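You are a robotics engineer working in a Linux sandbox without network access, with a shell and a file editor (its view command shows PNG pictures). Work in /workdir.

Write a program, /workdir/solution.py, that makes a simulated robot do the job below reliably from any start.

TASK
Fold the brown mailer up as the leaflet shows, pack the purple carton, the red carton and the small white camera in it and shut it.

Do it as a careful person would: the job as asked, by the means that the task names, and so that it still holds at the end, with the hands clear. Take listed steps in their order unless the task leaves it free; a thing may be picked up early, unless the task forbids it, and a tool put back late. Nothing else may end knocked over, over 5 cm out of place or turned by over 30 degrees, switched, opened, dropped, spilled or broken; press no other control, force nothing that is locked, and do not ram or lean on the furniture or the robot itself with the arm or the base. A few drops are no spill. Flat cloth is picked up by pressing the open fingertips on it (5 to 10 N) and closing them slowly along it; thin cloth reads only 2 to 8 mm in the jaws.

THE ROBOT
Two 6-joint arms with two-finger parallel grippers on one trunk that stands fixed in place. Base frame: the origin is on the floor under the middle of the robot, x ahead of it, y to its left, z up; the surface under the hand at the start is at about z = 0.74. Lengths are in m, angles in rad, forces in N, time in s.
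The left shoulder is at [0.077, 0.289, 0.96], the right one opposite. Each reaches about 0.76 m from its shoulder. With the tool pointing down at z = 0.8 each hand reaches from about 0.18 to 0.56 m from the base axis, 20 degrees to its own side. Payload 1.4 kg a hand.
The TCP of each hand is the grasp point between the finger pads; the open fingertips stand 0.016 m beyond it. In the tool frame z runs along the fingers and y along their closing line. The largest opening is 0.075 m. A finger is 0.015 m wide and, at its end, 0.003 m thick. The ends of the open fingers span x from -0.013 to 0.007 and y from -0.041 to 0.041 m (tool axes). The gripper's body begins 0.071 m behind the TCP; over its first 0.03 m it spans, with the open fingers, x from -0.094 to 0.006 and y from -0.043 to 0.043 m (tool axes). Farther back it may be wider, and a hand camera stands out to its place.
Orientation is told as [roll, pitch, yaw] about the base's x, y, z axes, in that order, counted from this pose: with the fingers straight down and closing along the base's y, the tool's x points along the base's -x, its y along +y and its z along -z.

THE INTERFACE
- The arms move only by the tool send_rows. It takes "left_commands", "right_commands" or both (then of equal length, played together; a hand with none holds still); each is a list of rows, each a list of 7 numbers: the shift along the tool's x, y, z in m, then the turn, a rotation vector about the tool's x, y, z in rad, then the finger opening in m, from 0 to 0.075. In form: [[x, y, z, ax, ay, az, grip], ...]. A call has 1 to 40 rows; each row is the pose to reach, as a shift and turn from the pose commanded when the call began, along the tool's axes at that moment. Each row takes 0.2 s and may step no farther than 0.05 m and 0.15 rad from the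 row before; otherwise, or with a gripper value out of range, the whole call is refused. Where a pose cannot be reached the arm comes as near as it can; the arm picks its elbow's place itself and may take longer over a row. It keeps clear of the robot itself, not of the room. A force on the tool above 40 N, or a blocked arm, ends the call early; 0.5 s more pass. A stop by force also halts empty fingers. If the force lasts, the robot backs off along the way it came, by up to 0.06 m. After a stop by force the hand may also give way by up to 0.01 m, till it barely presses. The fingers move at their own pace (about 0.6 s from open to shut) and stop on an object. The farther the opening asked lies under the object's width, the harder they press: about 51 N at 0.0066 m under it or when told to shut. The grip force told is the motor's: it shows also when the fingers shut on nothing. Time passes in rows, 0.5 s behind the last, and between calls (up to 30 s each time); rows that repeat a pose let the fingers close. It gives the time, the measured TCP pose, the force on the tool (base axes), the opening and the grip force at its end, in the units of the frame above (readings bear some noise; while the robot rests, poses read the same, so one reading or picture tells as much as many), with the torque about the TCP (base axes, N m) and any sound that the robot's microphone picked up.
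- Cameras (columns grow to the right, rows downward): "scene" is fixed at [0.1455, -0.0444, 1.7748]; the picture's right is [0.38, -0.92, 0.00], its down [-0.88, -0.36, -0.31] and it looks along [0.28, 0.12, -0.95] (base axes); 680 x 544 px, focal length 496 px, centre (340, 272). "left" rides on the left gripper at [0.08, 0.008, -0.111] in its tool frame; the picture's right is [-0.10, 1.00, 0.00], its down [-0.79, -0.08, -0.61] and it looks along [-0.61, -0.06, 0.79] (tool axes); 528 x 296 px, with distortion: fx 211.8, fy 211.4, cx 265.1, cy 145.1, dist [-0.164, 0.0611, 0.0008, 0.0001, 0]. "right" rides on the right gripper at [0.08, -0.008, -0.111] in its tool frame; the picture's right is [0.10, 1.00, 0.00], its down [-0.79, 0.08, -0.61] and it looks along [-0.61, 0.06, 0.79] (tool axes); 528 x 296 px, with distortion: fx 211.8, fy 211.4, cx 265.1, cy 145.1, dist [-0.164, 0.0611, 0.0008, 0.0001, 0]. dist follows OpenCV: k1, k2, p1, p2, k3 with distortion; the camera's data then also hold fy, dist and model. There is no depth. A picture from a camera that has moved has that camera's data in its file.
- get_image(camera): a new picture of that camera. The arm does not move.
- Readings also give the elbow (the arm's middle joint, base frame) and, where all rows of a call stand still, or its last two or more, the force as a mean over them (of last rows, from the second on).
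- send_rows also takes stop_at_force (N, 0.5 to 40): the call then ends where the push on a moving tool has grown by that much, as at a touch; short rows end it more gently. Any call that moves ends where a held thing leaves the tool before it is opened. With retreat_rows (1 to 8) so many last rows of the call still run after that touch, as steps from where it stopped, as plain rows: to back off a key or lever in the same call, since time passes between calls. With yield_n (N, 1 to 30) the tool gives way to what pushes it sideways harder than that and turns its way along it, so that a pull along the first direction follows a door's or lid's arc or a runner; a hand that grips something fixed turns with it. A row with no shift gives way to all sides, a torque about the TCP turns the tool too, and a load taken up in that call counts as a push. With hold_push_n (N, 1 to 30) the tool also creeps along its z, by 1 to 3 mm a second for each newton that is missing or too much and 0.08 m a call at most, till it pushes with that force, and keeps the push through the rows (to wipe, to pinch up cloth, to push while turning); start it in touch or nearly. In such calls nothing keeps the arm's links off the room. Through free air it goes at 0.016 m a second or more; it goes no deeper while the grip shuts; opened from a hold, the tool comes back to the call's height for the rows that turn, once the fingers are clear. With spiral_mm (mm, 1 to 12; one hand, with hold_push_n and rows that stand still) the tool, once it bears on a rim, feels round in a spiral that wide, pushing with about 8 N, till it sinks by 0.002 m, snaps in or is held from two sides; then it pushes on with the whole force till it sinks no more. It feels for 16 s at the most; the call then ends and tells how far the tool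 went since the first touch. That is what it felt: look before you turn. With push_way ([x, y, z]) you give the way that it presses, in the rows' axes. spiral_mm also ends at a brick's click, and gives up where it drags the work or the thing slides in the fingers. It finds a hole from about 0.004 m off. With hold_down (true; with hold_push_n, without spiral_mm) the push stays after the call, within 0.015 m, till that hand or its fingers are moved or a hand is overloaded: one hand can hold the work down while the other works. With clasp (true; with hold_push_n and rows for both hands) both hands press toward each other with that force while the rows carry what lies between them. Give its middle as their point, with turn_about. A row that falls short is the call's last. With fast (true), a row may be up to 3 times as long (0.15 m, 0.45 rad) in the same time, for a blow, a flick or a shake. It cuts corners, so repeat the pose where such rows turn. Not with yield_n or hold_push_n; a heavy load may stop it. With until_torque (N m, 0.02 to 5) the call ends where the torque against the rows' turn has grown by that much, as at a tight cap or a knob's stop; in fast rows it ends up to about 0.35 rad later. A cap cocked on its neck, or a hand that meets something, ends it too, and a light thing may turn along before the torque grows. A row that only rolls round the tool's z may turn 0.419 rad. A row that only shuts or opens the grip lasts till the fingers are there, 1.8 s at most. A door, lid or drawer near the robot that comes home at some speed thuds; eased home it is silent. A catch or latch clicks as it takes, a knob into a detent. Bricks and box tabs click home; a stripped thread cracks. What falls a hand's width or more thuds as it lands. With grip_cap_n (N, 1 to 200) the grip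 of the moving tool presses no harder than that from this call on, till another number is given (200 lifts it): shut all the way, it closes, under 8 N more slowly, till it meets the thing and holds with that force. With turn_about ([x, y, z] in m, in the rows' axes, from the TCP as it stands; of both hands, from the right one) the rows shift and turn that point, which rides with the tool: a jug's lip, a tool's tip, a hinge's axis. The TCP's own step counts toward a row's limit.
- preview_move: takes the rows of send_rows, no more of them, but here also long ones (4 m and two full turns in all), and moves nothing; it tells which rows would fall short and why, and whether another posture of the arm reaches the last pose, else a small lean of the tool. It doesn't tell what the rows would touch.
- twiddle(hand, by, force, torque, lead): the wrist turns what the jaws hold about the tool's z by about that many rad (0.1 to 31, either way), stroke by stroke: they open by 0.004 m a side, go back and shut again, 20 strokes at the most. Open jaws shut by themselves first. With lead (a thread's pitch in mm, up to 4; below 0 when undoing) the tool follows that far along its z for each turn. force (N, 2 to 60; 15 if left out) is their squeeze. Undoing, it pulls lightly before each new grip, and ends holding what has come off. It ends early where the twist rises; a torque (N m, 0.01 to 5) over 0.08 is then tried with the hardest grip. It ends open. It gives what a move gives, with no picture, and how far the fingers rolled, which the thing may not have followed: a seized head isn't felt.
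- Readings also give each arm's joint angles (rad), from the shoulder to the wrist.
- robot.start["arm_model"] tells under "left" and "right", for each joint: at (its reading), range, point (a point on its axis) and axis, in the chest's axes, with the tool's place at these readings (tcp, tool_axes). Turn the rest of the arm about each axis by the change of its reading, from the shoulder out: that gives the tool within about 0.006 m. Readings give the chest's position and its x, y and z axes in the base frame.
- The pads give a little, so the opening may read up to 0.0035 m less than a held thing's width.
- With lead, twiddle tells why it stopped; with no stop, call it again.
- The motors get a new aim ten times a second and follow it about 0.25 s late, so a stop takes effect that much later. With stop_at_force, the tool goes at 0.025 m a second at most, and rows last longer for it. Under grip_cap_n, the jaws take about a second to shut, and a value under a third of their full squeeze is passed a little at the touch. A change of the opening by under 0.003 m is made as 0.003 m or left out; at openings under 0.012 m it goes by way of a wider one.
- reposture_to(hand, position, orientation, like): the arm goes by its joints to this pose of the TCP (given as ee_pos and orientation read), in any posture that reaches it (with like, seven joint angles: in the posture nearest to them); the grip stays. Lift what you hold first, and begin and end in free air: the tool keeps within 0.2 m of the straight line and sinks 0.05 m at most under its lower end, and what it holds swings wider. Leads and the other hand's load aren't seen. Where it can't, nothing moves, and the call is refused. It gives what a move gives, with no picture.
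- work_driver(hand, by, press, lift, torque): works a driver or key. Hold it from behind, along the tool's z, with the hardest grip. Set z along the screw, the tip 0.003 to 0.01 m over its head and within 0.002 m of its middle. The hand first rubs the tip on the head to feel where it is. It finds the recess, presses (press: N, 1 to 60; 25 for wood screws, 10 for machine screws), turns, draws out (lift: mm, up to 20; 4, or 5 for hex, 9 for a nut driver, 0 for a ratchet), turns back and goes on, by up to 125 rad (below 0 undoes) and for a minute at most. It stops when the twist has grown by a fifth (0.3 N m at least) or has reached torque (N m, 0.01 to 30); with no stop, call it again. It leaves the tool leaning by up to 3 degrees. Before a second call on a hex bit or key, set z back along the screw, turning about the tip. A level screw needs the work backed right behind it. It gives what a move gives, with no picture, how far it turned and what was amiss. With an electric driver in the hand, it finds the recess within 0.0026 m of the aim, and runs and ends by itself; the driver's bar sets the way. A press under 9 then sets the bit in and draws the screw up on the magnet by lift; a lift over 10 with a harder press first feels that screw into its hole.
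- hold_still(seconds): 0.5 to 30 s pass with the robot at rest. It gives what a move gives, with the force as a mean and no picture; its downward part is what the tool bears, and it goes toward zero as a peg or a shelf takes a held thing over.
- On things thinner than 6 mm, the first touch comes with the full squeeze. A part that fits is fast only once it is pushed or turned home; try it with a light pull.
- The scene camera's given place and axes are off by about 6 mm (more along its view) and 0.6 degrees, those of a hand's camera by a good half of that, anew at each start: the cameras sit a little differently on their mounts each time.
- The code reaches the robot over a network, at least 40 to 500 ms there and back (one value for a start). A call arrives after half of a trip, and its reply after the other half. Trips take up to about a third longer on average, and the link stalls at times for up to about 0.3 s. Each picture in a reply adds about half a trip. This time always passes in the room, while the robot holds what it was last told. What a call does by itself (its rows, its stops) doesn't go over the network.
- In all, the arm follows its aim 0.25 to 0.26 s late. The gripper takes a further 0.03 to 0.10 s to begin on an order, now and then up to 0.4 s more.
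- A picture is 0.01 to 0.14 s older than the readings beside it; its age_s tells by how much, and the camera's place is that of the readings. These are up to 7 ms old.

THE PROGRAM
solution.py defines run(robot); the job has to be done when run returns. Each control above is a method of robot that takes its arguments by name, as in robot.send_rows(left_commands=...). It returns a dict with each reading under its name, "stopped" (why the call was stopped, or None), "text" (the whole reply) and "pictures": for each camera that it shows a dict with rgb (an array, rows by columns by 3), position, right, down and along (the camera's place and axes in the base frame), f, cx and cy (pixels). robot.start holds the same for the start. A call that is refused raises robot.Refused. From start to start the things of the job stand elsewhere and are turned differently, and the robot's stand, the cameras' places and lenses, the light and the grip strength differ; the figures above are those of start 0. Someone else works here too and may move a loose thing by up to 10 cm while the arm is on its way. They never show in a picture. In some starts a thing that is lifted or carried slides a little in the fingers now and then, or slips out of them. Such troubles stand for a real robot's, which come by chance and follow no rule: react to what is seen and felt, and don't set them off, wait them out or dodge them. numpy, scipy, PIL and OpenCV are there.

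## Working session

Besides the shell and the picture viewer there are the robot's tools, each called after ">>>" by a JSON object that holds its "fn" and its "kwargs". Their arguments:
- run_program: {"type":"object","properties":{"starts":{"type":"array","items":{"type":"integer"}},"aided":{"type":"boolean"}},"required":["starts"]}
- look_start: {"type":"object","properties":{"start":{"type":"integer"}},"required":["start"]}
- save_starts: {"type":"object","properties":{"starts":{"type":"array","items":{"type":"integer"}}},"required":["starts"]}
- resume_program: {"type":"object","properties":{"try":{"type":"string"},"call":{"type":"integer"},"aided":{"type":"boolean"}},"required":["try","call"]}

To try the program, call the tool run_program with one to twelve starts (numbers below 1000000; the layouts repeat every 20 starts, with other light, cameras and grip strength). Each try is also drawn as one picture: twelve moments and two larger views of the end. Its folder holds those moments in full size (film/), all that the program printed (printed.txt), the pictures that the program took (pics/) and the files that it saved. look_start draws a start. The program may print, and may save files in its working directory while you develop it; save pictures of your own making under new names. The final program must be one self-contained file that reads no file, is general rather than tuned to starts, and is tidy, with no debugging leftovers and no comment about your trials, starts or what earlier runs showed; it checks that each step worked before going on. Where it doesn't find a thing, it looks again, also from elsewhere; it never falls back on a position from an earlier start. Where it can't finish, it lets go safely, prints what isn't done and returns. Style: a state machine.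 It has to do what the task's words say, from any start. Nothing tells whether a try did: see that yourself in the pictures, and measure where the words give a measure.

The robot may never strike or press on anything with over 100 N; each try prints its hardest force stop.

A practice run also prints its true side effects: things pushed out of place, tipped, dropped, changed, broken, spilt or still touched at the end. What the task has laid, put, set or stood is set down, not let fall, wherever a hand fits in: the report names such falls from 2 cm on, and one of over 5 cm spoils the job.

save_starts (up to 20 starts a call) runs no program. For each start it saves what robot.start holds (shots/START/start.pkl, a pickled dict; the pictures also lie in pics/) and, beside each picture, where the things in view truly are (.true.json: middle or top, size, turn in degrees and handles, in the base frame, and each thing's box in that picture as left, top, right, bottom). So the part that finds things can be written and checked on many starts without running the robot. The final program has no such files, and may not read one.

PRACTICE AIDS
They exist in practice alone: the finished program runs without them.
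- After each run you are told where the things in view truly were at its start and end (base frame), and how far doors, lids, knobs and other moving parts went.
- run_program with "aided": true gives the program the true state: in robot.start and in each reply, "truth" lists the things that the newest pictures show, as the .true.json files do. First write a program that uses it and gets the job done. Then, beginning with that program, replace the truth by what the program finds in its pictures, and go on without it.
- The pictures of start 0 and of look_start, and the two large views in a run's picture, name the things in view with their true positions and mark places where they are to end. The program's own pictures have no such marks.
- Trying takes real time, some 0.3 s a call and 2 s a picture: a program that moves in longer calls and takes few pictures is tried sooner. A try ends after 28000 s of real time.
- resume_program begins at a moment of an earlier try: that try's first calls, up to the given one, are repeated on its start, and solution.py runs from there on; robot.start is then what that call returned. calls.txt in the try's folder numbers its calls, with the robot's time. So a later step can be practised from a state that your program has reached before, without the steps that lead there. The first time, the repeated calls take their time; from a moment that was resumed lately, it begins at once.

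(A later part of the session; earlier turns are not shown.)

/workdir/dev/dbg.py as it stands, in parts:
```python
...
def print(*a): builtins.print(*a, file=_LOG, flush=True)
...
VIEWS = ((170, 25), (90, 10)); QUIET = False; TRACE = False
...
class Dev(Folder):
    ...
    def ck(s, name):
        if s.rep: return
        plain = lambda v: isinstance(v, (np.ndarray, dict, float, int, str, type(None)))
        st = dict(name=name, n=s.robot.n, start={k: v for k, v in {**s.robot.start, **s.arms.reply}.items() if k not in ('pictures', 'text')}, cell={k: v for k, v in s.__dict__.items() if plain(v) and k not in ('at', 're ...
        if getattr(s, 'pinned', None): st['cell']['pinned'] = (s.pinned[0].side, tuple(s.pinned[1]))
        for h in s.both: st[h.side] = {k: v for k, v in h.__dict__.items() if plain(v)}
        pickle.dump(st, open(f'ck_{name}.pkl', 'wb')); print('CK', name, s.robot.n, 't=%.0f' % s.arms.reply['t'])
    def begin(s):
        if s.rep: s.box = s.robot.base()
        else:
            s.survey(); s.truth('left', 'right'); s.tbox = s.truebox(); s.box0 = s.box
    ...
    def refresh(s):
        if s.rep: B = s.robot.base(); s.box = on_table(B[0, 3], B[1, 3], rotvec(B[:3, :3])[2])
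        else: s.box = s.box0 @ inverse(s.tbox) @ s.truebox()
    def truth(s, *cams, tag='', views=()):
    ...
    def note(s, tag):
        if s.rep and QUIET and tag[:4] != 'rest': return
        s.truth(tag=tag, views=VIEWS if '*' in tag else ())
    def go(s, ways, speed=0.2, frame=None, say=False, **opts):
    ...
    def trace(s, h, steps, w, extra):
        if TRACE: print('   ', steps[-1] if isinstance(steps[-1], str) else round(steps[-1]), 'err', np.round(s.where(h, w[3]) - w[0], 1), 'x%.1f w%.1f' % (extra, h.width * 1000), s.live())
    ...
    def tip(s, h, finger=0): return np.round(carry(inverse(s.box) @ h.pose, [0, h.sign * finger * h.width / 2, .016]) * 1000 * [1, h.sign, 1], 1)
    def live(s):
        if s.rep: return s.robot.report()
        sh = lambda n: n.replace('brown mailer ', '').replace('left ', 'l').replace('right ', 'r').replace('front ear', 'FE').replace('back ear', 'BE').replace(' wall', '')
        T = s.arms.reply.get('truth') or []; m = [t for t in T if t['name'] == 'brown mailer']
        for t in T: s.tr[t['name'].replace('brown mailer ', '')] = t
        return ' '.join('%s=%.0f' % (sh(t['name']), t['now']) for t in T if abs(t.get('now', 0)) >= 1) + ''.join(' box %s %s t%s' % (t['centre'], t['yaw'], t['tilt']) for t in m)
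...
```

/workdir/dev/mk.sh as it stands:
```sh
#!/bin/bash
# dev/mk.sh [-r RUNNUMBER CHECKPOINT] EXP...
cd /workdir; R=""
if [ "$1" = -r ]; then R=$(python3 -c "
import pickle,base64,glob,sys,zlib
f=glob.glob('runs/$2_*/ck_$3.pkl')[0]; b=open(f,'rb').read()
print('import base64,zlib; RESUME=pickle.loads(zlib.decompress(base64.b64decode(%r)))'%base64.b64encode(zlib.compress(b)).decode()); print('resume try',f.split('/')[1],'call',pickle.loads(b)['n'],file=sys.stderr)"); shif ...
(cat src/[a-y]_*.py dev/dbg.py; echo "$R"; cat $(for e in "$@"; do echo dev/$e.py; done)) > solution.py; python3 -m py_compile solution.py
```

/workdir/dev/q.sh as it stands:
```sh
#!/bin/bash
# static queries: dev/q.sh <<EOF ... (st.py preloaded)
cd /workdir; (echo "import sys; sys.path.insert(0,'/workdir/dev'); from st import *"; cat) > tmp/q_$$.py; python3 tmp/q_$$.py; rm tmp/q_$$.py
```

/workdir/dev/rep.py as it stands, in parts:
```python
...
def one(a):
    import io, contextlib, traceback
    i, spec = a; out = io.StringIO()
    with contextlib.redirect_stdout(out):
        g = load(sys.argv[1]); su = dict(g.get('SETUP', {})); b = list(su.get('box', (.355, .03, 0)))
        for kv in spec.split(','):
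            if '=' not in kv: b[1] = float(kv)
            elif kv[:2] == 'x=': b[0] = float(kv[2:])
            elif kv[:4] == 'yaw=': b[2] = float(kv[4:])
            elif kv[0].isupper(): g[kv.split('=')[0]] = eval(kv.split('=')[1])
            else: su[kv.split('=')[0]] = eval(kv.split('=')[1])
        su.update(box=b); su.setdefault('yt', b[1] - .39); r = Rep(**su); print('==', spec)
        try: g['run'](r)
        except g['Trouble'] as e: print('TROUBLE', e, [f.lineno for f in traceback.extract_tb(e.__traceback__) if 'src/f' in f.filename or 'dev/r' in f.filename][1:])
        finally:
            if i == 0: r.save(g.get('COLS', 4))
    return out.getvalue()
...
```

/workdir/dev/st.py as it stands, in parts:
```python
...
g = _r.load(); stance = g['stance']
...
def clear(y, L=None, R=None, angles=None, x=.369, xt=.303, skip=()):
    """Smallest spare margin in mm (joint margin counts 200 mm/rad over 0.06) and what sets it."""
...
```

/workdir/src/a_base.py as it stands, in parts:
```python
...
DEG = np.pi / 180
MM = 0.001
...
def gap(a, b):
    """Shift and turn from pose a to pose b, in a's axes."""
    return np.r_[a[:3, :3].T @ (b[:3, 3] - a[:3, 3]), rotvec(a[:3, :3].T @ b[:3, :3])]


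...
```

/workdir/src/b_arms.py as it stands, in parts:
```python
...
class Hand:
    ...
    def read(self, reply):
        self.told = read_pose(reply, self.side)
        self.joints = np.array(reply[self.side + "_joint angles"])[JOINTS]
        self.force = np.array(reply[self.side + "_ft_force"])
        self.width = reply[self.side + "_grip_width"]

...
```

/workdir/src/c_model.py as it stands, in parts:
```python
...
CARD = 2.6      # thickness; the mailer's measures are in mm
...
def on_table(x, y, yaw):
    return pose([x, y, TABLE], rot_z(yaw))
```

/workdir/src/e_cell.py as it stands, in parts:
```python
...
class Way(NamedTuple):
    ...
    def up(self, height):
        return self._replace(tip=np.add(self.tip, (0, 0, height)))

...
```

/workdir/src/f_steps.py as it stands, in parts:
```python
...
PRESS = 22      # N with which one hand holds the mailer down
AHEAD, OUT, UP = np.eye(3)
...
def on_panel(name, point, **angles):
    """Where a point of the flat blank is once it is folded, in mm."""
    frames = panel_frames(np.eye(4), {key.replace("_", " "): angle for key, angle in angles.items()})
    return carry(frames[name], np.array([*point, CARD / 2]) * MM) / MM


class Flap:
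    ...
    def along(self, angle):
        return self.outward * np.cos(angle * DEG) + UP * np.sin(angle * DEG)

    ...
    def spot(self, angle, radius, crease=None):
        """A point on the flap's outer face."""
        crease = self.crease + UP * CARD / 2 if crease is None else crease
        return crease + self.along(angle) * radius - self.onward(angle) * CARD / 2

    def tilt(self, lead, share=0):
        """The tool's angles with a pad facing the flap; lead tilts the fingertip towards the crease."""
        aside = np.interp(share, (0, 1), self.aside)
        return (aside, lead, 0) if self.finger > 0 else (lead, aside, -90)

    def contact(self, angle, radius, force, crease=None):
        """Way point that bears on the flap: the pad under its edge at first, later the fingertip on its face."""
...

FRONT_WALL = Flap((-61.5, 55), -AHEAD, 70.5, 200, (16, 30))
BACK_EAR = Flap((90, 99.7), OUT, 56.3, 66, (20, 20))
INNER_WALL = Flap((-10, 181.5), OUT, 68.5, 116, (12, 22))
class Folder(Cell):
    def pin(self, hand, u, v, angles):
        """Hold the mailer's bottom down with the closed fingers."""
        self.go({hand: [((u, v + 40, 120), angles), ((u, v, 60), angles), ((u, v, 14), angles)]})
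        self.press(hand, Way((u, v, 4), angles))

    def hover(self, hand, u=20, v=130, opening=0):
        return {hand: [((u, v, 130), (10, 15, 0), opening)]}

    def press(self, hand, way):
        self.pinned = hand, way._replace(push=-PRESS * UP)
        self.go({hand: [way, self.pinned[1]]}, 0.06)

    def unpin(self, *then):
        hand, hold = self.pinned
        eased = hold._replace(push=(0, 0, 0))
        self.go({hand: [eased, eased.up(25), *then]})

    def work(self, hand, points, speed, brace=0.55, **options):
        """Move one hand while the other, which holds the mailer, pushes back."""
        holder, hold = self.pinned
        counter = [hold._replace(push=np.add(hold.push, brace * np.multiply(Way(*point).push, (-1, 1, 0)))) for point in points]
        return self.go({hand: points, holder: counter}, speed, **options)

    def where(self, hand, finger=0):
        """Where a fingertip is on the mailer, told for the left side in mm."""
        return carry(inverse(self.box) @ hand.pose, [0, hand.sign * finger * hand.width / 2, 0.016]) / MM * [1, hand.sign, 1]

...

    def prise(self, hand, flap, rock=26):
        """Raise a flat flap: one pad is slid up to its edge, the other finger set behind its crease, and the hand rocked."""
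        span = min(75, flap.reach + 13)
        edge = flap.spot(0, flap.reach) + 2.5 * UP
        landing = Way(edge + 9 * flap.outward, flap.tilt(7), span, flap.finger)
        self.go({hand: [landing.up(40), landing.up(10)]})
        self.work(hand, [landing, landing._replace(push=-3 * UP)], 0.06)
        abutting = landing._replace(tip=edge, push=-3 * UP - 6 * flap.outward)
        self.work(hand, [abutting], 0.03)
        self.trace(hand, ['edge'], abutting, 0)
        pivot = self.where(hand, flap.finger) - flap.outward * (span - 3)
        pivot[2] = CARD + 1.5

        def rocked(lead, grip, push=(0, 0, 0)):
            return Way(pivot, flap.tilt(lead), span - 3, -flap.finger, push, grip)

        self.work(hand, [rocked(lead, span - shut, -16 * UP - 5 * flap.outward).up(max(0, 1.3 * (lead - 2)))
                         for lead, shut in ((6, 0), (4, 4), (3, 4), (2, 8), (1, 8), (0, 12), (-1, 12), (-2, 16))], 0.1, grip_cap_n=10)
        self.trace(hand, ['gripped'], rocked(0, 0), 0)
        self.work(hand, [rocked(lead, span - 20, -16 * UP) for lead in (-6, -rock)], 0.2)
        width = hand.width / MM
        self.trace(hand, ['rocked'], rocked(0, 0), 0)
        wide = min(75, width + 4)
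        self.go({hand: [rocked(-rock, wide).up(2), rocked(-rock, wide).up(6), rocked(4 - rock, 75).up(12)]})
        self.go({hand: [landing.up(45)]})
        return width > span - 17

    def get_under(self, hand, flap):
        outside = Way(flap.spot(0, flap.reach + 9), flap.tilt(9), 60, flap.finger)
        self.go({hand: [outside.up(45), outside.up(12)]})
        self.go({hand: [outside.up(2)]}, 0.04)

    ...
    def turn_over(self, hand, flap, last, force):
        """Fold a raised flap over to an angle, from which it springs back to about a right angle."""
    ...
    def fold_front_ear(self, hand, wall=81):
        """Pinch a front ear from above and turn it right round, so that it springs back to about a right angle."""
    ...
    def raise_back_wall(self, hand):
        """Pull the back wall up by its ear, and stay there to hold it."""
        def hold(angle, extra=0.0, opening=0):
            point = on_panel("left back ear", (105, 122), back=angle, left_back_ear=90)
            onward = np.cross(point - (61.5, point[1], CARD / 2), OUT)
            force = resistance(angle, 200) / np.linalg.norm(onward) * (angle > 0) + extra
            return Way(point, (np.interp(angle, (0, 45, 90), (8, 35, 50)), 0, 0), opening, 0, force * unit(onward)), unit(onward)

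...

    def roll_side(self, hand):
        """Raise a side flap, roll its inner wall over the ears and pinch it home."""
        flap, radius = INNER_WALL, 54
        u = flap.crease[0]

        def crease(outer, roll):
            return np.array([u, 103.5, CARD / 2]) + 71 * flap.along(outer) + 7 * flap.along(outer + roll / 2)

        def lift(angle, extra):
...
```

```bash
cd /workdir; cat > tmp/s1.py <<'EOF'
import itertools
Way=g['Way']; on_panel=g['on_panel']; BE=g['BACK_EAR']
def fe(a): return Way(on_panel("left front ear", (-110, 139), front=84, left_front_ear=a), (6, 0, min(64, 90 - a)), 0)
def bw(a): return Way(on_panel("left back ear", (105, 122), back=a, left_back_ear=90), (np.interp(a, (0, 45, 90), (20, 38, 50)), 0, 0), 0)
A0={'front':82,'left front ear':87,'left back ear':88}; A1={'front':82,'front ear':87,'back ear':88}
ph={'fe':[(fe(a),A0) for a in (0,60,120,168)], 'be':[(BE.contact(a,42,3),A0) for a in (12,90,170)], 'bw':[(bw(a),{**A1,'back':a}) for a in (0,45,70,92)]}
skip=('base','right front ear','right back ear','right outer','right top','right inner')
for names in (('fe','be'),('bw',)):
    res=[]
    for u,v,ah,inw,yaw in itertools.product((-10,5,20),(10,30,50),(0,15,30) if 'fe' in names else (25,32,40),(0,12,22),(0,-25)):
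        H=Way((u,v,4),(ah,inw,yaw),push=(0,0,-22)); worst=(99,'')
        for n in names:
            for w,A in ph[n][::-1]:
                if worst[0]<0: break
                worst=min(worst,clear(-.02,L=H,R=w,angles=A,x=.376,skip=skip+(('front',) if n=='fe' else ('back',) if n=='be' else ())))
        res.append((worst,(u,v,ah,inw,yaw)))
    print(names); [print('  ',r) for r in sorted(res,reverse=True)[:7]]
EOF
time dev/q.sh < tmp/s1.py
```

```text
('fe', 'be')
   ((13, 'lj4~rj5'), (20, 50, 0, 22, -25))
   ((10, 'lfin+~left back ear'), (5, 50, 0, 22, 0))
   ((9, 'lfin+~left back ear'), (20, 50, 0, 22, 0))
   ((8, 'lrail~left back ear'), (20, 30, 0, 22, 0))
   ((6, 'lj4~rj5'), (20, 50, 0, 12, 0))
   ((6, 'lfin+~left front ear'), (20, 50, 15, 22, 0))
   ((5, 'lj4~rj5'), (5, 50, 0, 22, -25))
('bw',)
   ((9, 'lfin+~lid'), (-10, 10, 25, 22, 0))
   ((7, 'lrail~left front ear'), (-10, 30, 25, 12, 0))
   ((7, 'lfin+~lid'), (20, 10, 40, 22, 0))
   ((7, 'lfin+~lid'), (5, 10, 32, 22, 0))
   ((6, 'lrail~left front ear'), (20, 30, 40, 12, 0))
   ((6, 'lrail~left front ear'), (5, 30, 32, 12, 0))
   ((5, 'lrail~front'), (5, 30, 40, 12, 0))
real	0m9.055s
user	0m8.713s
sys	0m0.198s
```

```bash
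cd /workdir; python3 - <<'EOF'
p='src/f_steps.py'; s=open(p).read()
a=s.index("    def prise(self"); b=s.index("        pivot = self.where")
s=s[:a]+'''    def abut(self, hand, flap, span, force):
        """Slide a pad over the table up to a flat flap's edge."""
        edge = flap.spot(0, flap.reach) + 2.5 * UP
        landing = Way(edge + 9 * flap.outward, flap.tilt(7), span, flap.finger)
        self.go({hand: [landing.up(40), landing.up(10)]})
        self.work(hand, [landing, landing._replace(push=-3 * UP)], 0.06)
        abutting = landing._replace(tip=edge, push=-3 * UP - force * flap.outward)
        self.work(hand, [abutting], 0.03)
        self.trace(hand, ['edge'], abutting, 0)
        return landing, abutting

    def flick(self, hand, flap):
        """Raise a small flat flap by the friction of a pad on its edge."""
        landing, abutting = self.abut(hand, flap, 50, 5)
        lifted = abutting._replace(tip=flap.spot(34, flap.reach) + 2 * UP, push=-4 * flap.along(24))
        self.work(hand, [lifted], 0.2)
        self.trace(hand, ['lifted'], lifted, 0)
        self.go({hand: [landing.up(36)]})

    def prise(self, hand, flap, rock=26):
        """Raise a flat flap: one pad is slid up to its edge, the other finger set behind its crease, and the hand rocked."""
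        span = 75
        landing, _ = self.abut(hand, flap, span, 6)
'''+s[b:]
s=s.replace("(8, 35, 50)), 0, 0)","(20, 38, 50)), 0, 0)")
s=s.replace('''    def roll_side(self''','''    def clamp_ears(self, hand):
        """Pinch both ears of one side at once and draw them down, which sets the front and back walls upright."""
        across = Way((8, 99.7, 34), (32, 0, 0), 40)
        self.go({hand: [across.up(80), across]})
        self.work(hand, [across._replace(opening=0)], 0.1, grip_cap_n=8, rest=3)
        self.trace(hand, ['across'], across, 0)
        low = Way((12, 99.7, 18), across.angles, push=-14 * UP)
        self.work(hand, [low], 0.05)
        self.trace(hand, ['down'], low, 0)
        self.work(hand, [low], 0.05, grip_cap_n=200, rest=3)
        self.trace(hand, ['hard'], low, 0)
        return Way(self.where(hand), across.angles, push=-PRESS * UP, bear=-25 * OUT)

    def roll_side(self''')
open(p,'w').write(s)
EOF
cat > dev/e22.py <<'EOF'
SETUP=dict(box=(.369,.002,-2)); TRACE=True; VIEWS=((200,35),); FIRST=0; STOP=''; FROM=None
def stages(c):
    h,o=c.both[::-1] if FIRST else c.both
    def start():
        c.begin(); c.go({**c.hover(h),**c.hover(o)}); c.truth('left','right')
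    def slide():
        c.slide(on_table(.376,c.box[1,3],0)); b=c.box; c.note('slid'); c.refresh(); print('belief err',gap(c.box,b)[[0,1,5]]*[1000,1000,57.3])
    def be(h):
        c.go({h:[((20,160,120),(15,7,0),50,1),((80,165,90),(20,7,0),50,1)]})
        for i in range(3):
            c.flick(h,BACK_EAR); c.note('set')
            if c.tr[h.side+' back ear']['now']>3: break
        c.turn_over(h,BACK_EAR,170,3.5); c.note('rest*'); c.refresh()
    def front():
        c.pin(o,0,15,(0,45,0)); c.go({h:[((-110,105,90),(4,16,-90),75,-1)]})
        assert c.prise(h,FRONT_WALL)
        c.note('set'); c.refresh(); c.turn_over(h,FRONT_WALL,138,10); c.note('rest'); c.refresh()
    def fe1():
        c.go({h:[((-80,120,130),(15,15,-50),30),((-70,145,120),(6,0,0),36)]}); c.fold_front_ear(h); c.note('rest*'); c.refresh()
    def fe2():
        c.go(c.hover(h)); c.unpin(((0,40,100),(0,35,0)),*c.hover(o)[o])
        c.pin(h,20,50,(0,22,0)); c.go({o:[((-70,145,120),(6,0,0),36)]}); c.fold_front_ear(o); c.note('rest*'); c.refresh()
    def back():
        c.unpin(((0,20,40),(25,18,0)),((-5,10,14),(30,18,0))); c.press(h,Way((-5,10,4),(30,18,0)))
        c.go({o:[((95,110,100),(20,0,0),36)]}); held=c.raise_back_wall(o)
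        c.go({o:[held._replace(push=held.push-8*UP)]},grip_cap_n=200,rest=2)
        c.unpin(((-5,20,60),(30,15,0)),((0,70,110),(30,5,0),40)); c.pinned=o,held._replace(push=held.push-8*UP); c.note('held*')
    def clamp():
        hold=c.clamp_ears(h); c.go({h:[hold]}); c.pinned=h,hold; c.note('clamped*')
        w=Way(c.where(o),(50,0,0),30); c.go({o:[w,w._replace(tip=w.tip+(-25,0,45))]}); c.note('free*')
    def side(o,h):
        c.go({o:[((-10,160,120),(22,7,0),75,1),((-10,250,80),(12,7,0),75,1)]})
        assert c.prise(o,INNER_WALL)
        c.note('set'); c.refresh(); c.roll_side(o)
    return dict(start=start,slide=slide,front=front,fe1=fe1,be1=lambda:be(h),fe2=fe2,be2=lambda:be(o),back=back,clamp=clamp,side1=lambda:side(o,h))
def run(robot):
    c=Dev(robot); on=not (c.at or FROM)
    if FROM: c.begin()
    for name,f in stages(c).items():
        if name==FROM: on=True
        if on: print('--',name); f(); c.ck(name)
        if name==c.at: on=True; c.truth('left','right')
        if name==STOP: break
EOF
python3 dev/rep.py e22 0.002,TRACE=0 0.13,TRACE=0,x=.4,yaw=4,FIRST=1 | cut -c1-260
```

```text
multiprocessing.pool.RemoteTraceback: 
"""
Traceback (most recent call last):
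  File "/workdir/dev/rep.py", line 181, in one
    try: g['run'](r)
         ~~~~~~~~^^^
  File "/workdir/dev/e22.py", line 41, in run
    if on: print('--',name); f(); c.ck(name)
                             ~^^
  File "/workdir/dev/e22.py", line 35, in <lambda>
    return dict(start=start,slide=slide,front=front,fe1=fe1,be1=lambda:be(h),fe2=fe2,be2=lambda:be(o),back=back,clamp=clamp,side1=lambda:side(o,h))
                                                                                                                                         ~~~~^^^^^
  File "/workdir/dev/e22.py", line 33, in side
    assert c.prise(o,INNER_WALL)
           ~~~~~~~^^^^^^^^^^^^^^
AssertionError
"""

The above exception was the direct cause of the following exception:

Traceback (most recent call last):
  File "/workdir/dev/rep.py", line 189, in <module>
    for o in p.imap(one, list(enumerate(sys.argv[2:] or ['0.04']))): print(o, end='')
             ~~~~~~^^^^^^^^^^^^^^^^^^^^^^^^^^^^^^^^^^^^^^^^^^^^^^^^
AssertionError
```

```bash
cd /workdir; sed -i "s/except g\['Trouble'\] as e:/except (g['Trouble'], AssertionError) as e:/" dev/rep.py; python3 dev/rep.py e22 0.002,TRACE=0 0.13,TRACE=0,x=.4,yaw=4,FIRST=1 | cut -c1-240 | grep -v "^over\|^--"
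```

```text
== 0.002,TRACE=0
     box 369 2 z-0 yaw -2 |  | 
slid     box 374 2 z-0 yaw -1 |  | 
belief err [ 0.9813 -0.1694  0.2335]
set     box 374 2 z-0 yaw -1 | front=8[0..27] | Ltip-/table:16 Ltip-/front:14 Ltip+/front:21
rest     box 375 2 z-0 yaw -2 | front=77[77..138] | base/lFE:15 base/rFE:15 Ltip-/front:11 Rfin-/front:4 lFE/louter:5 rFE/router:5
ear*     box 375 2 z-0 yaw -2 | front=83[73..83] lFE=162[-2..162] | Ltip+/lFE:13 Ltip-/lFE:15 Lfin+/lFE:15 Lfin-/lFE:8 Lfin-/front:3
rest*     box 375 2 z-0 yaw -2 | front=77[77..84] lFE=87[87..162] | Lfin-/front:2 Ltip+/lFE:13 Ltip-/lFE:7 Lfin-/lFE:8 Lfin+/lFE:2
set     box 375 2 z-0 yaw -2 | lBE=7[0..32] | Ltip+/table:16 Ltip+/lBE:5
rest*     box 375 2 z-0 yaw -2 | lBE=89[89..169] | Ltip+/lBE:4
ear*     box 375 2 z-0 yaw -2 | front=83[73..84] rFE=162[-2..162] | Rtip+/rFE:42 Rtip-/rFE:15 Rfin+/rFE:34 Rfin-/rFE:8 Rfin-/front:3
rest*     box 375 2 z-0 yaw -2 | front=77[77..84] rFE=86[86..162] | Rfin-/front:2 Rtip-/rFE:7 Rfin-/rFE:8 Rtip+/rFE:13 Rfin+/rFE:3
set     box 375 3 z-0 yaw -2 | rBE=7[0..32] | Rtip+/table:8 Rtip+/rBE:7
rest*     box 375 3 z-0 yaw -2 | rBE=90[90..170] | Rtip+/rBE:3
back*     box 370 -0 z-0 yaw -4 | back=61[0..61] | Ltip+/base:35 Rtip+/rBE:18 Rfin+/rBE:20 Rtip-/rBE:7 Rfin-/rBE:7 !Lcam~shelf=0 !Lbrk~shelf=0 !Rcam~shelf=10
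  133 r cmd [ 38. 100.  44.] err [-14.3   5.2 -12.4] F [ 6.  -0.1 13.7] w 2.9
held*     box 370 0 z-0 yaw -5 | back=77[61..77] | Rtip-/rBE:7 Rfin-/rBE:5 Rtip+/rBE:3 Rfin+/rBE:12 Rfin+/rFE:11 !Lcam~shelf=1 !Lbrk~shelf=4 !Rcam~shelf=0 !Rbrk~shelf=0
  140 l cmd [ 12. 100.  18.] err [-3.   0.4 13.7] F [-11.3   4.5  33.3] w 2.7
  141 l cmd [ 12. 100.  18.] err [-2.2  0.4 12.5] F [-10.1   4.1  31.8] w 2.8
clamped*     box 368 -0 z-0 yaw -6 | lFE=83 lBE=82[82..89] rFE=83 | Rfin+/rFE:18 Rtip-/rBE:9 Rfin-/rBE:5 Rfin+/rBE:13 Lfin+/lFE:16 Ltip+/lBE:9 Ltip-/lBE:11 Lfin+/lBE:11 Lfin-/lBE:4 !Rcam~shelf=0 !Rbrk~shelf=0 !Lcam~shelf=0 !Lbrk~shelf=7
free*     box 366 0 z-0 yaw -5 | back=81 lFE=73[73..83] lBE=71[71..82] rFE=71[60..83] rBE=76[76..87] | Lfin+/lFE:11 Rfin+/rFE:17 Lfin+/lBE:15 Ltip-/lBE:15 Rtip-/rBE:5 Rfin+/rBE:4 Rrail/rFE:5 !Lcam~shelf=0 !Lbrk~shelf=7 !Rcam~shelf=0 !Rbrk~s
  154 r cmd [ -6. 178.   4.] err [39.7  1.   0.7] F [ 3.2 27.8 17.1] w 55.2
  156 r cmd [ -6. 178.  16.] err [17.8  0.8  6.7] F [8.6 0.1 1.7] w 75.0
TROUBLE  []
== 0.13,TRACE=0,x=.4,yaw=4,FIRST=1
     box 399 130 z-0 yaw 4 |  | 
slid     box 376 131 z-0 yaw 2 |  | 
belief err [-1.461  -0.059  -0.6428]
set     box 376 130 z-0 yaw 3 | front=11[0..27] | Rtip-/table:17 Rtip-/front:14 Rtip+/front:12
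rest     box 377 130 z-0 yaw 3 | front=77[77..139] | base/lFE:18 base/rFE:18 Lfin+/front:0 Lfin-/front:3 Rtip-/front:11 lFE/louter:5 rFE/router:5
ear*     box 377 130 z-0 yaw 3 | front=83[73..84] rFE=162[-3..162] | Rtip+/rFE:28 Rtip-/rFE:17 Rfin+/rFE:28 Rfin-/rFE:9 Rfin-/front:3
rest*     box 377 130 z-0 yaw 3 | front=77[77..84] rFE=86[86..162] | Rfin-/front:2 Rtip-/rFE:7 Rfin-/rFE:8 Rtip+/rFE:13 Rfin+/rFE:3
set     box 377 130 z-0 yaw 3 | rBE=7[0..32] | Rtip+/table:14 Rtip+/rBE:7
rest*     box 377 130 z-0 yaw 3 | rBE=89[89..169] | Rtip+/rBE:4
ear*     box 376 130 z-0 yaw 3 | front=83[74..84] lFE=161[-3..162] | Ltip+/lFE:14 Ltip-/lFE:15 Lfin+/lFE:12 Lfin-/lFE:8 Lfin-/front:4
rest*     box 377 130 z-0 yaw 3 | front=78[78..84] lFE=86[86..161] | Lfin-/front:2 Ltip+/lFE:14 Ltip-/lFE:8 Lfin-/lFE:8 Lfin+/lFE:3
set     box 376 130 z-0 yaw 3 | lBE=7[0..32] | Ltip+/table:11 Ltip+/lBE:7
rest*     box 376 130 z-0 yaw 3 | lBE=90[90..170] | Ltip+/lBE:4
back*     box 371 133 z-0 yaw 6 | back=60[0..60] | Rtip+/base:32 Lfin+/lBE:12 Ltip+/lBE:5 Ltip-/lBE:8 Lfin-/lBE:8 !Lcam~shelf=1
  134 l cmd [ 38. 100.  44.] err [-18.9   5.2 -15.4] F [ 5.4  1.5 18. ] w 2.7
held*     box 371 133 z-0 yaw 6 | back=74[60..74] | Ltip+/lBE:3 Lfin+/lBE:15 Ltip-/lBE:11 Lfin-/lBE:9 Lfin+/lFE:12 !Lcam~shelf=0 !Lbrk~shelf=0
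  141 r cmd [ 12. 100.  18.] err [-4.7  0.3 13.2] F [-8.5  7.6 26. ] w -0.0
  142 r cmd [ 12. 100.  18.] err [-5.1  0.1 12.1] F [-7.5  7.1 25.7] w -0.0
  143 r cmd [  7. 100.  30.] err [-25.2  53.2 -24.7] F [ 5.8 -0.5 18.1] w -0.1
clamped*     box 368 132 z-0 yaw 6 | rFE=25[25..84] rBE=83[83..89] | Lfin+/lFE:18 Lfin+/lBE:11 Ltip-/lBE:7 Lfin-/lBE:4 Rtip-/rBE:15 Rfin+/rFE:19 Rtip-/router:15 !Lcam~shelf=0 !Lbrk~shelf=0 !Rcam~shelf=0
free*     box 368 132 z-0 yaw 6 | front=70[70..75] back=18[18..74] lid=-3[-3..2] lFE=67[63..85] rFE=28[24..28] | Lfin+/lFE:18 Rfin+/rFE:2 Lfin+/lBE:2 Ltip-/lBE:3 Rtip-/router:17 !Lcam~shelf=0 !Lbrk~shelf=0 !Rcam~shelf=0
set     box 368 132 z0 yaw 6 | front=66 linner=12[-0..28] | Rfin+/rFE:2 Rtip-/router:21 Ltip+/table:15 Ltip+/linner:14 Ltip-/ltop:18 Ltip-/linner:11 !Lcam~shelf=3 !Rcam~shelf=0
raised*     box 368 132 z0 yaw 6 | lFE=75[68..75] louter=32[-0..62] ltop=10[-0..20] linner=14[12..22] | Rfin+/rFE:1 Rtip-/router:21 Ltip+/table:12 Ltip+/linner:2 Rfin-/rFE:1 lFE/louter:0 !Rcam~shelf=0 !Lfin+~tray=11 !Rbrk~shelf=12
flat*     box 368 132 z-0 yaw 6 | lFE=87[75..87] louter=86[32..86] ltop=47[10..47] linner=44[14..44] router=-0 | Rfin-/rFE:2 Rfin+/rFE:1 Rtip-/router:21 Lfin-/linner:2 Ltip-/linner:2 lFE/louter:1 Rtip-/rFE:1 lFE/linner:5 !Rcam~shelf=0 !Rbrk
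half*     box 368 131 z-0 yaw 5 | lFE=93[87..97] lBE=91 louter=91[86..92] ltop=28[28..47] linner=105[44..105] | lFE/louter:1 lFE/linner:92 Rfin-/rFE:2 Ltip-/linner:9 Rtip-/router:21 Ltip+/louter:12 lBE/louter:1 lFE/ltop:72 !Rcam~shelf=0
  178 l cmd [-10.  71.  26.] err [ 2.9  0.5 13. ] F [-10.8   9.4  22. ] w 33.4
  178 l cmd [-10.  79.  22.] err [ 4.2 -0.8 13.3] F [-10.4   8.8  20.9] w 26.7
  179 l cmd [-10.  86.  20.] err [ 5.2 -2.  12.6] F [-9.3  8.2 18.3] w 20.4
  180 l cmd [-10.  91.  19.] err [ 5.9 -3.  12. ] F [-8.5  8.1 16.4] w 15.8
  181 l cmd [-10.  95.  18.] err [ 6.6 -4.2 11.5] F [-7.6  8.6 15.1] w 12.9
down*     box 370 131 z-0 yaw 5 | back=22 lFE=89[88..93] louter=90 ltop=37[28..37] linner=136[105..136] | lFE/ltop:172 lFE/linner:140 Rfin-/rFE:2 Ltip+/louter:17 Ltip-/linner:11 Rtip-/router:22 lFE/louter:8 Lfin+/louter:10 !Rcam~shelf=0
```

```bash
cd /workdir; dev/q.sh <<'EOF'
Way=g['Way']; on_panel=g['on_panel']; BE=g['BACK_EAR']
for x in (.376,.39,.405):
  for nm,w in (('abut',Way((90,156,3),(20,7,0),50,1)),('abut28',Way((82,156,3),(28,7,0),50,1)),('hi',Way((90,165,45),(20,7,0),50,1)),('over',BE.contact(170,42,3)),('90',BE.contact(90,42,3)),('raise',Way((105,100,24),(20,0,0))),('raisehi',Way((95,100,85),(20,0,0)))):
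    print(x,nm.ljust(8),*['%4d %-14s'%clear(y,x=x,**{k:w}) for k,y in (('L',-.055),('L',.04),('L',.135),('R',-.055),('R',.04),('R',.135))])
EOF
sed -i "s/STOP=''/STOP='be2'/" dev/e22.py; dev/mk.sh e22
```

```text
0.376 abut       69 lrail~table      69 lrail~table      69 lrail~table      69 rrail~table      69 rrail~table      69 rrail~table   
0.376 abut28     53 lcam~table       53 lcam~table       53 lcam~table       53 rcam~table       53 rcam~table       53 rcam~table    
0.376 hi         74 lcyl~leaflet     74 lcyl~leaflet     74 lcyl~leaflet     79 rfin+~bottles    79 rfin+~bottles    79 rfin+~bottles 
0.376 over       56 lrail~table      56 lrail~table      56 lrail~table      56 rrail~table      56 rrail~table      56 rrail~table   
0.376 90         73 lcyl~leaflet     73 lcyl~leaflet     73 lcyl~leaflet     66 rcyl~bottles     66 rcyl~bottles     66 rcyl~bottles  
0.376 raise      58 lcyl~leaflet     58 lcyl~leaflet     58 lcyl~leaflet     93 rrail~table      93 rrail~table      93 rrail~table   
0.376 raisehi    68 lcyl~leaflet     68 lcyl~leaflet     68 lcyl~leaflet    136 rrail~bottles   136 rrail~bottles    98 r j4          
0.39 abut       60 lcyl~leaflet     60 lcyl~leaflet     60 lcyl~leaflet     69 rrail~table      69 rrail~table      69 rrail~table   
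0.39 abut28     53 lcam~table       53 lcam~table       53 lcam~table       53 rcam~table       53 rcam~table       53 rcam~table    
0.39 hi         60 lcyl~leaflet     60 lcyl~leaflet     60 lcyl~leaflet     79 rfin+~bottles    79 rfin+~bottles    79 rfin+~bottles 
0.39 over       56 lrail~table      56 lrail~table      56 lrail~table      56 rrail~table      56 rrail~table      56 rrail~table   
0.39 90         59 lcyl~leaflet     59 lcyl~leaflet     59 lcyl~leaflet     66 rcyl~bottles     66 rcyl~bottles     66 rcyl~bottles  
0.39 raise      75 lj4~leaflet      78 lfin+~leaflet    78 lfin+~leaflet    93 rrail~table      93 rrail~table      93 rrail~table   
0.39 raisehi    54 lcyl~leaflet     54 lcyl~leaflet     54 lcyl~leaflet    136 rrail~bottles   136 rrail~bottles    86 r j4          
0.405 abut       65 lfin+~leaflet    65 lfin+~leaflet    65 lfin+~leaflet    69 rrail~table      69 rrail~table      69 rrail~table   
0.405 abut28     53 lcam~table       53 lcam~table       53 lcam~table       53 rcam~table       53 rcam~table       53 rcam~table    
0.405 hi         79 lfin+~tray       79 lfin+~tray       79 lfin+~tray       79 rfin+~bottles    79 rfin+~bottles    79 rfin+~bottles 
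0.405 over       56 lrail~table      56 lrail~table      56 lrail~table      56 rrail~table      56 rrail~table      56 rrail~table   
0.405 90         80 lfin+~leaflet    79 lfin+~leaflet    79 lfin+~leaflet    66 rcyl~bottles     66 rcyl~bottles     66 rcyl~bottles  
0.405 raise      61 lj4~leaflet      65 lfin+~leaflet    65 lfin+~leaflet    93 rrail~table      93 rrail~table      93 rrail~table   
0.405 raisehi    71 lj4~leaflet      77 lj4~leaflet      85 lj4~leaflet     136 rrail~bottles   135 r j4             65 r j4          
```

>>> {"fn": "run_program", "kwargs": {"starts": [11], "aided": true}}

```text
start 11: the program crashed; ended at 50 s after 45 calls; force stops 0; side effects: mailer is still touched; picture: runs/032_start11/film.png
truly, at the start (base frame, m): brown mailer middle [0.369, 0.002, 0.741], turned -92.0 degrees; purple carton middle [0.495, -0.225, 0.748], turned -86.0 degrees; brown mailer inside top [0.373, 0.002, 0.743], turned -92.0 degrees; red carton middle [0.634, -0.232, 0.748], turned -119.0 degrees; small white camera middle [0.483, 0.225, 0.754], turned -85.0 degrees; brown mailer right wall top middle [0.363, -0.176, 0.741], turned to 0.0 degrees (shut 90.0, open 0.0); brown mailer right inner wall middle [0.362, -0.214, 0.741], turned to 0.0 degrees (shut 90.0, open 0.0); brown mailer left front ear middle [0.277, 0.133, 0.741], turned to -0.0 degrees (shut 90.0, open 0.0); brown mailer right outer wall middle [0.364, -0.137, 0.741], turned to 0.0 degrees (shut 90.0, open 0.0); brown mailer left outer wall middle [0.373, 0.141, 0.741], turned to 0.0 degrees (shut 90.0, open 0.0); brown mailer left wall top middle [0.375, 0.18, 0.741], turned to 0.0 degrees (shut 90.0, open 0.0); brown mailer left inner wall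 middle [0.376, 0.218, 0.741], turned to 0.0 degrees (shut 90.0, open 0.0); brown mailer right front ear middle [0.269, -0.122, 0.741], turned to -0.0 degrees (shut 90.0, open 0.0); brown mailer right back ear middle [0.46, -0.129, 0.741], turned to 0.0 degrees (shut 90.0, open 0.0); brown mailer front wall middle [0.272, 0.005, 0.741], turned to 0.0 degrees (shut 90.0, open 0.0); travel bottle middle [0.495, -0.32, 0.782], turned -115.0 degrees
truly, at the end (base frame, m): brown mailer middle [0.385, 0.001, 0.741], turned -92.0 degrees; purple carton middle [0.495, -0.225, 0.748], turned -86.0 degrees; brown mailer inside top [0.389, 0.001, 0.743], turned -92.0 degrees; red carton middle [0.634, -0.232, 0.748], turned -119.0 degrees; small white camera middle [0.483, 0.225, 0.754], turned -85.0 degrees; brown mailer front wall middle [0.288, 0.004, 0.742], turned to 0.0 degrees (shut 90.0, open 0.0); brown mailer left front ear middle [0.293, 0.131, 0.742], turned to 0.0 degrees (shut 90.0, open 0.0); brown mailer back wall middle [0.482, -0.002, 0.742], turned to 0.0 degrees (shut 90.0, open 0.0); brown mailer right outer wall middle [0.381, -0.138, 0.742], turned to 0.0 degrees (shut 90.0, open 0.0); brown mailer right front ear middle [0.286, -0.124, 0.742], turned to 0.0 degrees (shut 90.0, open 0.0); brown mailer right back ear middle [0.477, -0.129, 0.742], turned to 0.0 degrees (shut 90.0, open 0.0); brown mailer left outer wall middle [0.389, 0.14, 0.742], turned to 0.0 degrees (shut 90.0, open 0.0); brown mailer right wall top middle [0.38, -0.177, 0.742], turned to 0.0 degrees (shut 90.0, open 0.0); brown mailer left wall top middle [0.39, 0.179, 0.742], turned to -0.0 degrees (shut 90.0, open 0.0); brown mailer left back ear middle [0.484, 0.126, 0.742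], turned to 0.0 degrees (shut 90.0, open 0.0); brown mailer right inner wall middle [0.379, -0.215, 0.742], turned to 0.0 degrees (shut 90.0, open 0.0)
truly, parts that move: brown mailer right wall top turns from 90 (shut) to 0 (open) degrees: 0 at the start, 0 to 0 on the way, 0 at the end; brown mailer right inner wall turns from 90 (shut) to 0 (open) degrees: 0 at the start, 0 to 0 on the way, 0 at the end; brown mailer left front ear turns from 90 (shut) to 0 (open) degrees: -0 at the start, -0 to -0 on the way, 0 at the end; brown mailer right outer wall turns from 90 (shut) to 0 (open) degrees: 0 at the start, 0 to 0 on the way, 0 at the end; brown mailer left outer wall turns from 90 (shut) to 0 (open) degrees: 0 at the start, 0 to 0 on the way, 0 at the end; brown mailer left wall top turns from 90 (shut) to 0 (open) degrees: 0 at the start, 0 to 0 on the way, -0 at the end; brown mailer left inner wall turns from 90 (shut) to 0 (open) degrees: 0 at the start, 0 to 0 on the way, -0 at the end; brown mailer right front ear turns from 90 (shut) to 0 (open) degrees: -0 at the start, -0 to -0 on the way, 0 at the end
Traceback (most recent call last):
  File "solution.py", line 967, in run
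    if on: print('--',name); f(); c.ck(name)
                             ~^^
  File "solution.py", line 942, in front
    assert c.prise(h,FRONT_WALL)
           ~~~~~~~^^^^^^^^^^^^^^
AssertionError
```

```bash
cd /workdir; cut -c1-170 $(ls -d runs/* | tail -1)/out.txt
```

```text
-- start
CK start 25 t=22
-- slide
slid    box [0.384, 0.001, 0.741] -91.0 0 
belief err [ 2.6206  0.3612 -0.0001]
CK slide 35 t=30
-- front
    edge err [1.9 4.7 2.9] x0.0 w75.0  box [0.384, 0.001, 0.741] -92.0 t0
    gripped err [-4.5  1.4  1.1] x0.0 w69.6 front=5 box [0.385, 0.001, 0.741] -92.0 t0
    rocked err [-3.3  0.7  1.1] x0.0 w53.4  box [0.385, 0.001, 0.741] -92.0 t0
```

```bash
cd /workdir; python3 - <<'EOF'
p='src/f_steps.py'; s=open(p).read()
s=s.replace('''        self.work(hand, [landing, landing._replace(push=-3 * UP)], 0.06)
        abutting = landing._replace(tip=edge, push=-3 * UP - force * flap.outward)
        self.work(hand, [abutting], 0.03)
        self.trace(hand, ['edge'], abutting, 0)
''','''        self.work(hand, [landing, landing._replace(push=-5 * UP)], 0.06)
        self.trace(hand, ['table'], landing, 0)
        abutting = landing._replace(tip=edge, push=-5 * UP - force * flap.outward)
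        self.work(hand, [abutting], 0.03)
        self.trace(hand, ['edge'], abutting, 0)
        self.work(hand, [abutting._replace(push=abutting.push - 7 * UP)], 0.03)
        self.trace(hand, ['seated'], abutting, 0)
''')
s=s.replace('''        self.work(hand, [rocked(lead, span - shut, -16 * UP - 5 * flap.outward).up(max(0, 1.3 * (lead - 2)))
                         for lead, shut in ((6, 0), (4, 4), (3, 4), (2, 8), (1, 8), (0, 12), (-1, 12), (-2, 16))], 0.1, grip_cap_n=10)
        self.trace(hand, ['gripped'], rocked(0, 0), 0)
''','''        for lead, shut in ((5, 0), (4, 4), (3, 4), (2, 8), (1, 8), (0, 12), (-1, 12), (-2, 16), (-8, 16), (-16, 16)):
            self.work(hand, [rocked(lead, span - shut, -16 * UP - 5 * flap.outward).up(max(0, 1.3 * (lead - 2)))], 0.1, grip_cap_n=12)
            print(lead, self.tip(hand, flap.finger), self.tip(hand, -flap.finger), hand.width, hand.force, self.live()[:30])
''')
s=s.replace("for lead in (-6, -rock)], 0.2)","for lead in (-rock,)], 0.2)")
open(p,'w').write(s)
p='dev/e22.py'; s=open(p).read()
s=s.replace("if on: print('--',name); f(); c.ck(name)","""if on:
            print('--',name)
            try: f()
            except AssertionError: print('FAILED'); return
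            c.ck(name)""").replace("on_table(.376","on_table(.385")
open(p,'w').write(s)
EOF
dev/mk.sh -r 032 slide e22
```

```text
resume try 032_start11 call 35
```

>>> {"fn": "resume_program", "kwargs": {"try": "032_start11", "call": 35, "aided": true}}

```text
start 11: the program ran to its end; ended at 57 s after 22 calls; force stops 0; side effects: mailer is still touched; picture: runs/033_start11/film.png
truly, at the start (base frame, m): brown mailer middle [0.369, 0.002, 0.741], turned -92.0 degrees; purple carton middle [0.495, -0.225, 0.748], turned -86.0 degrees; brown mailer inside top [0.373, 0.002, 0.743], turned -92.0 degrees; red carton middle [0.634, -0.232, 0.748], turned -119.0 degrees; small white camera middle [0.483, 0.225, 0.754], turned -85.0 degrees; brown mailer right wall top middle [0.363, -0.176, 0.741], turned to 0.0 degrees (shut 90.0, open 0.0); brown mailer right inner wall middle [0.362, -0.214, 0.741], turned to 0.0 degrees (shut 90.0, open 0.0); brown mailer left front ear middle [0.277, 0.133, 0.741], turned to -0.0 degrees (shut 90.0, open 0.0); brown mailer right outer wall middle [0.364, -0.137, 0.741], turned to 0.0 degrees (shut 90.0, open 0.0); brown mailer left outer wall middle [0.373, 0.141, 0.741], turned to 0.0 degrees (shut 90.0, open 0.0); brown mailer left wall top middle [0.375, 0.18, 0.741], turned to 0.0 degrees (shut 90.0, open 0.0); brown mailer left inner wall middle [0.376, 0.218, 0.741], turned to 0.0 degrees (shut 90.0, open 0.0); brown mailer right front ear middle [0.269, -0.122, 0.741], turned to -0.0 degrees (shut 90.0, open 0.0); brown mailer right back ear middle [0.46, -0.129, 0.741], turned to 0.0 degrees (shut 90.0, open 0.0); brown mailer front wall middle [0.272, 0.005, 0.741], turned to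 0.0 degrees (shut 90.0, open 0.0); travel bottle middle [0.495, -0.32, 0.782], turned -115.0 degrees
truly, at the end (base frame, m): brown mailer middle [0.384, 0.002, 0.741], turned -91.0 degrees; purple carton middle [0.495, -0.225, 0.748], turned -86.0 degrees; brown mailer inside top [0.388, 0.001, 0.743], turned -91.0 degrees; red carton middle [0.634, -0.232, 0.748], turned -119.0 degrees; small white camera middle [0.483, 0.225, 0.754], turned -85.0 degrees; brown mailer front wall middle [0.288, 0.004, 0.741], turned to 0.0 degrees (shut 90.0, open 0.0); brown mailer left front ear middle [0.292, 0.131, 0.742], turned to 0.0 degrees (shut 90.0, open 0.0); brown mailer back wall middle [0.481, -0.001, 0.741], turned to 0.0 degrees (shut 90.0, open 0.0); brown mailer right outer wall middle [0.381, -0.137, 0.741], turned to 0.0 degrees (shut 90.0, open 0.0); brown mailer right front ear middle [0.286, -0.124, 0.742], turned to 0.0 degrees (shut 90.0, open 0.0); brown mailer right back ear middle [0.477, -0.128, 0.742], turned to 0.0 degrees (shut 90.0, open 0.0); brown mailer left outer wall middle [0.388, 0.14, 0.742], turned to 0.0 degrees (shut 90.0, open 0.0); brown mailer right wall top middle [0.38, -0.176, 0.742], turned to 0.0 degrees (shut 90.0, open 0.0); brown mailer left wall top middle [0.389, 0.179, 0.742], turned to -0.0 degrees (shut 90.0, open 0.0); brown mailer left back ear middle [0.483, 0.127, 0.742], turned to 0.0 degrees (shut 90.0, open 0.0); brown mailer right inner wall middle [0.379, -0.215, 0.742], turned to -0.0 degrees (shut 90.0, open 0.0)
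truly, parts that move: brown mailer right wall top turns from 90 (shut) to 0 (open) degrees: 0 at the start, 0 to 0 on the way, 0 at the end; brown mailer right inner wall turns from 90 (shut) to 0 (open) degrees: 0 at the start, 0 to 0 on the way, -0 at the end; brown mailer left front ear turns from 90 (shut) to 0 (open) degrees: -0 at the start, -0 to -0 on the way, 0 at the end; brown mailer right outer wall turns from 90 (shut) to 0 (open) degrees: 0 at the start, 0 to 0 on the way, 0 at the end; brown mailer left outer wall turns from 90 (shut) to 0 (open) degrees: 0 at the start, 0 to 0 on the way, 0 at the end; brown mailer left wall top turns from 90 (shut) to 0 (open) degrees: 0 at the start, 0 to 0 on the way, -0 at the end; brown mailer left inner wall turns from 90 (shut) to 0 (open) degrees: 0 at the start, 0 to 0 on the way, -0 at the end; brown mailer right front ear turns from 90 (shut) to 0 (open) degrees: -0 at the start, -0 to -0 on the way, 0 at the end
```

```bash
cd /workdir; cut -c1-130 $(ls -d runs/* | tail -1)/out.txt
```

```text
-- front
    table err [-3.5  1.8  2.2] x0.0 w74.7  box [0.384, 0.001, 0.741] -91.0 t0
    edge err [-8.4  3.9  1.9] x0.0 w75.0  box [0.384, 0.001, 0.741] -91.0 t0
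    seated err [-9.4  3.9  1.2] x0.0 w75.0  box [0.384, 0.001, 0.741] -91.0 t0
5 [-143.2   58.     3.7] [-68.7  60.2   8.8] 0.0747 [ 1.2 -1.5 15.9]  box [0.384, 0.001, 0.741] -91
4 [-144.9   58.2    3.1] [-73.3  60.2   5.4] 0.0717 [-2.6  0.1 17.9]  box [0.384, 0.001, 0.741] -91
3 [-143.3   58.7    3. ] [-72.2  60.5   4.9] 0.0711 [-6.8  0.7 18.8]  box [0.384, 0.001, 0.741] -91
2 [-138.8   59.5    3.2] [-72.8  60.1   5. ] 0.066 [-6.3  0.5 19.4]  box [0.384, 0.001, 0.741] -91
1 [-138.2   59.4    3.8] [-72.2  59.9   5.1] 0.066 [-7.6  0.3 19.9]  box [0.384, 0.001, 0.741] -91
0 [-135.2   59.7    4.3] [-72.5  60.2   5. ] 0.0627 [-5.7  0.7 18.4]  box [0.384, 0.001, 0.741] -91
-1 [-135.2   60.2    5.6] [-72.5  60.3   4.9] 0.0627 [-6.8  0.1 19.6]  box [0.384, 0.001, 0.741] -91
-2 [-130.7   59.8    6.5] [-71.6  59.8   5.3] 0.0591 [-6.1  0.9 18.1]  box [0.384, 0.001, 0.741] -91
-8 [-130.2   61.3   12.1] [-71.9  60.5   5. ] 0.0588 [-5.9  0.6 18. ]  box [0.384, 0.002, 0.741] -91
-16 [-126.6   62.1   20.4] [-69.7  60.2   5.7] 0.0588 [-5.3  1.5 17.4]  box [0.384, 0.002, 0.741] -91
    rocked err [-1.3  0.5  1.1] x0.0 w55.2  box [0.384, 0.002, 0.741] -91.0 t0
FAILED
```

```bash
cd /workdir; python3 - <<'EOF'
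p='src/f_steps.py'; s=open(p).read()
a=s.index("    def prise(self"); b=s.index("    def get_under")
s=s[:a]+'''    def prise(self, hand, flap, rock=26, more=0.0):
        """Raise a flat flap: one finger stands behind its crease, the other grips its edge and is rocked up."""
        span = min(75, flap.reach + 12)
        pivot = flap.spot(0, flap.reach + 8 - span) + (CARD + 1.5) * UP

        def rocked(lead, press=0, grip=None):
            return Way(pivot, flap.tilt(lead), span if grip is None else span - 6, -flap.finger, -press * UP, grip)

        outside = Way(flap.spot(0, flap.reach + 8) + 2 * UP, flap.tilt(7), span, flap.finger)
        self.go({hand: [outside.up(40), outside.up(10)]})
        self.go({hand: [outside, outside._replace(push=-12 * UP)]}, 0.06)
        table = self.where(hand, flap.finger)[2]
        self.go({hand: [outside.up(4), rocked(-3).up(3), rocked(-3), rocked(-3, 18)]}, 0.06)
        touch = (self.where(hand, -flap.finger)[2] - table) / span / DEG + 0.4 + more
        self.go({hand: [rocked(touch, 18)]}, 0.03)
        print('table %.1f touch %.1f' % (table, touch), self.tip(hand, flap.finger), self.tip(hand, -flap.finger))
        shut = span - 24
        self.go({hand: [rocked(touch, 18)._replace(grip=shut)] * 3 + [rocked(touch - 1, 18)._replace(grip=shut)]}, grip_cap_n=12)
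        for lead in (-3, -10, -18, -rock):
            print(lead, self.tip(hand, flap.finger), self.tip(hand, -flap.finger), hand.width, hand.force, self.live()[:30])
            self.go({hand: [rocked(lead, 18, shut)]})
        width = hand.width / MM
        self.trace(hand, ['rocked'], rocked(0), 0)
        free = rocked(-rock)._replace(opening=min(75, width + 4))
        self.go({hand: [free.up(2), free.up(6), rocked(4 - rock).up(12), rocked(0).up(45)]})
        return width > shut + 3

'''+s[b:]
s=s.replace('''[landing, landing._replace(push=-5 * UP)], 0.06)
        self.trace(hand, ['table'], landing, 0)''','''[landing, landing._replace(push=-3 * UP)], 0.06)''').replace("push=-5 * UP - force","push=-3 * UP - force")
s=s.replace('''        self.work(hand, [abutting._replace(push=abutting.push - 7 * UP)], 0.03)
        self.trace(hand, ['seated'], abutting, 0)
''','')
s=s.replace("70.5, 200, (16, 30))","70.5, 200, (12, 30))")
open(p,'w').write(s)
EOF
python3 dev/rep.py e22 0.002,x=.385,FROM=\"front\",STOP=\"front\" | cut -c1-150 | head -12; dev/mk.sh -r 032 slide e22
```

```text
== 0.002,x=.385,FROM="front",STOP="front"
-- front
table 1.4 touch 2.0 [-140.4   55.8    1.2] [-65.4  55.9   3.5]
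-3 [-132.5   55.8    2.3] [-72.7  56.    3.5] 0.05979755453265937 [-6.3842  3.7171 21.9138]     box 385 2 z-0 yaw -2 |  | 
-10 [-132.1   55.9    7.8] [-73.3  56.    4.3] 0.05889434268522215 [-7.8165  3.5736 22.5557]     box 385 2 z-0 yaw -2 | fro
-18 [-130.8   56.2   16.1] [-73.7  55.9   5.6] 0.05809505646380029 [-8.6973  3.5562 22.4896]     box 385 2 z-0 yaw -2 | fro
-26 [-122.8   57.2   20. ] [-75.   55.7   4.4] 0.05029237413416934 [-6.4961  2.7952 20.1827]     box 385 2 z-0 yaw -2 | fro
    rocked err [-9.8  0.8  0.6] x0.0 w50.0     box 385 2 z-0 yaw -2 |  | Ltip+/front:19
FAILEDresume try 032_start11 call 35
```

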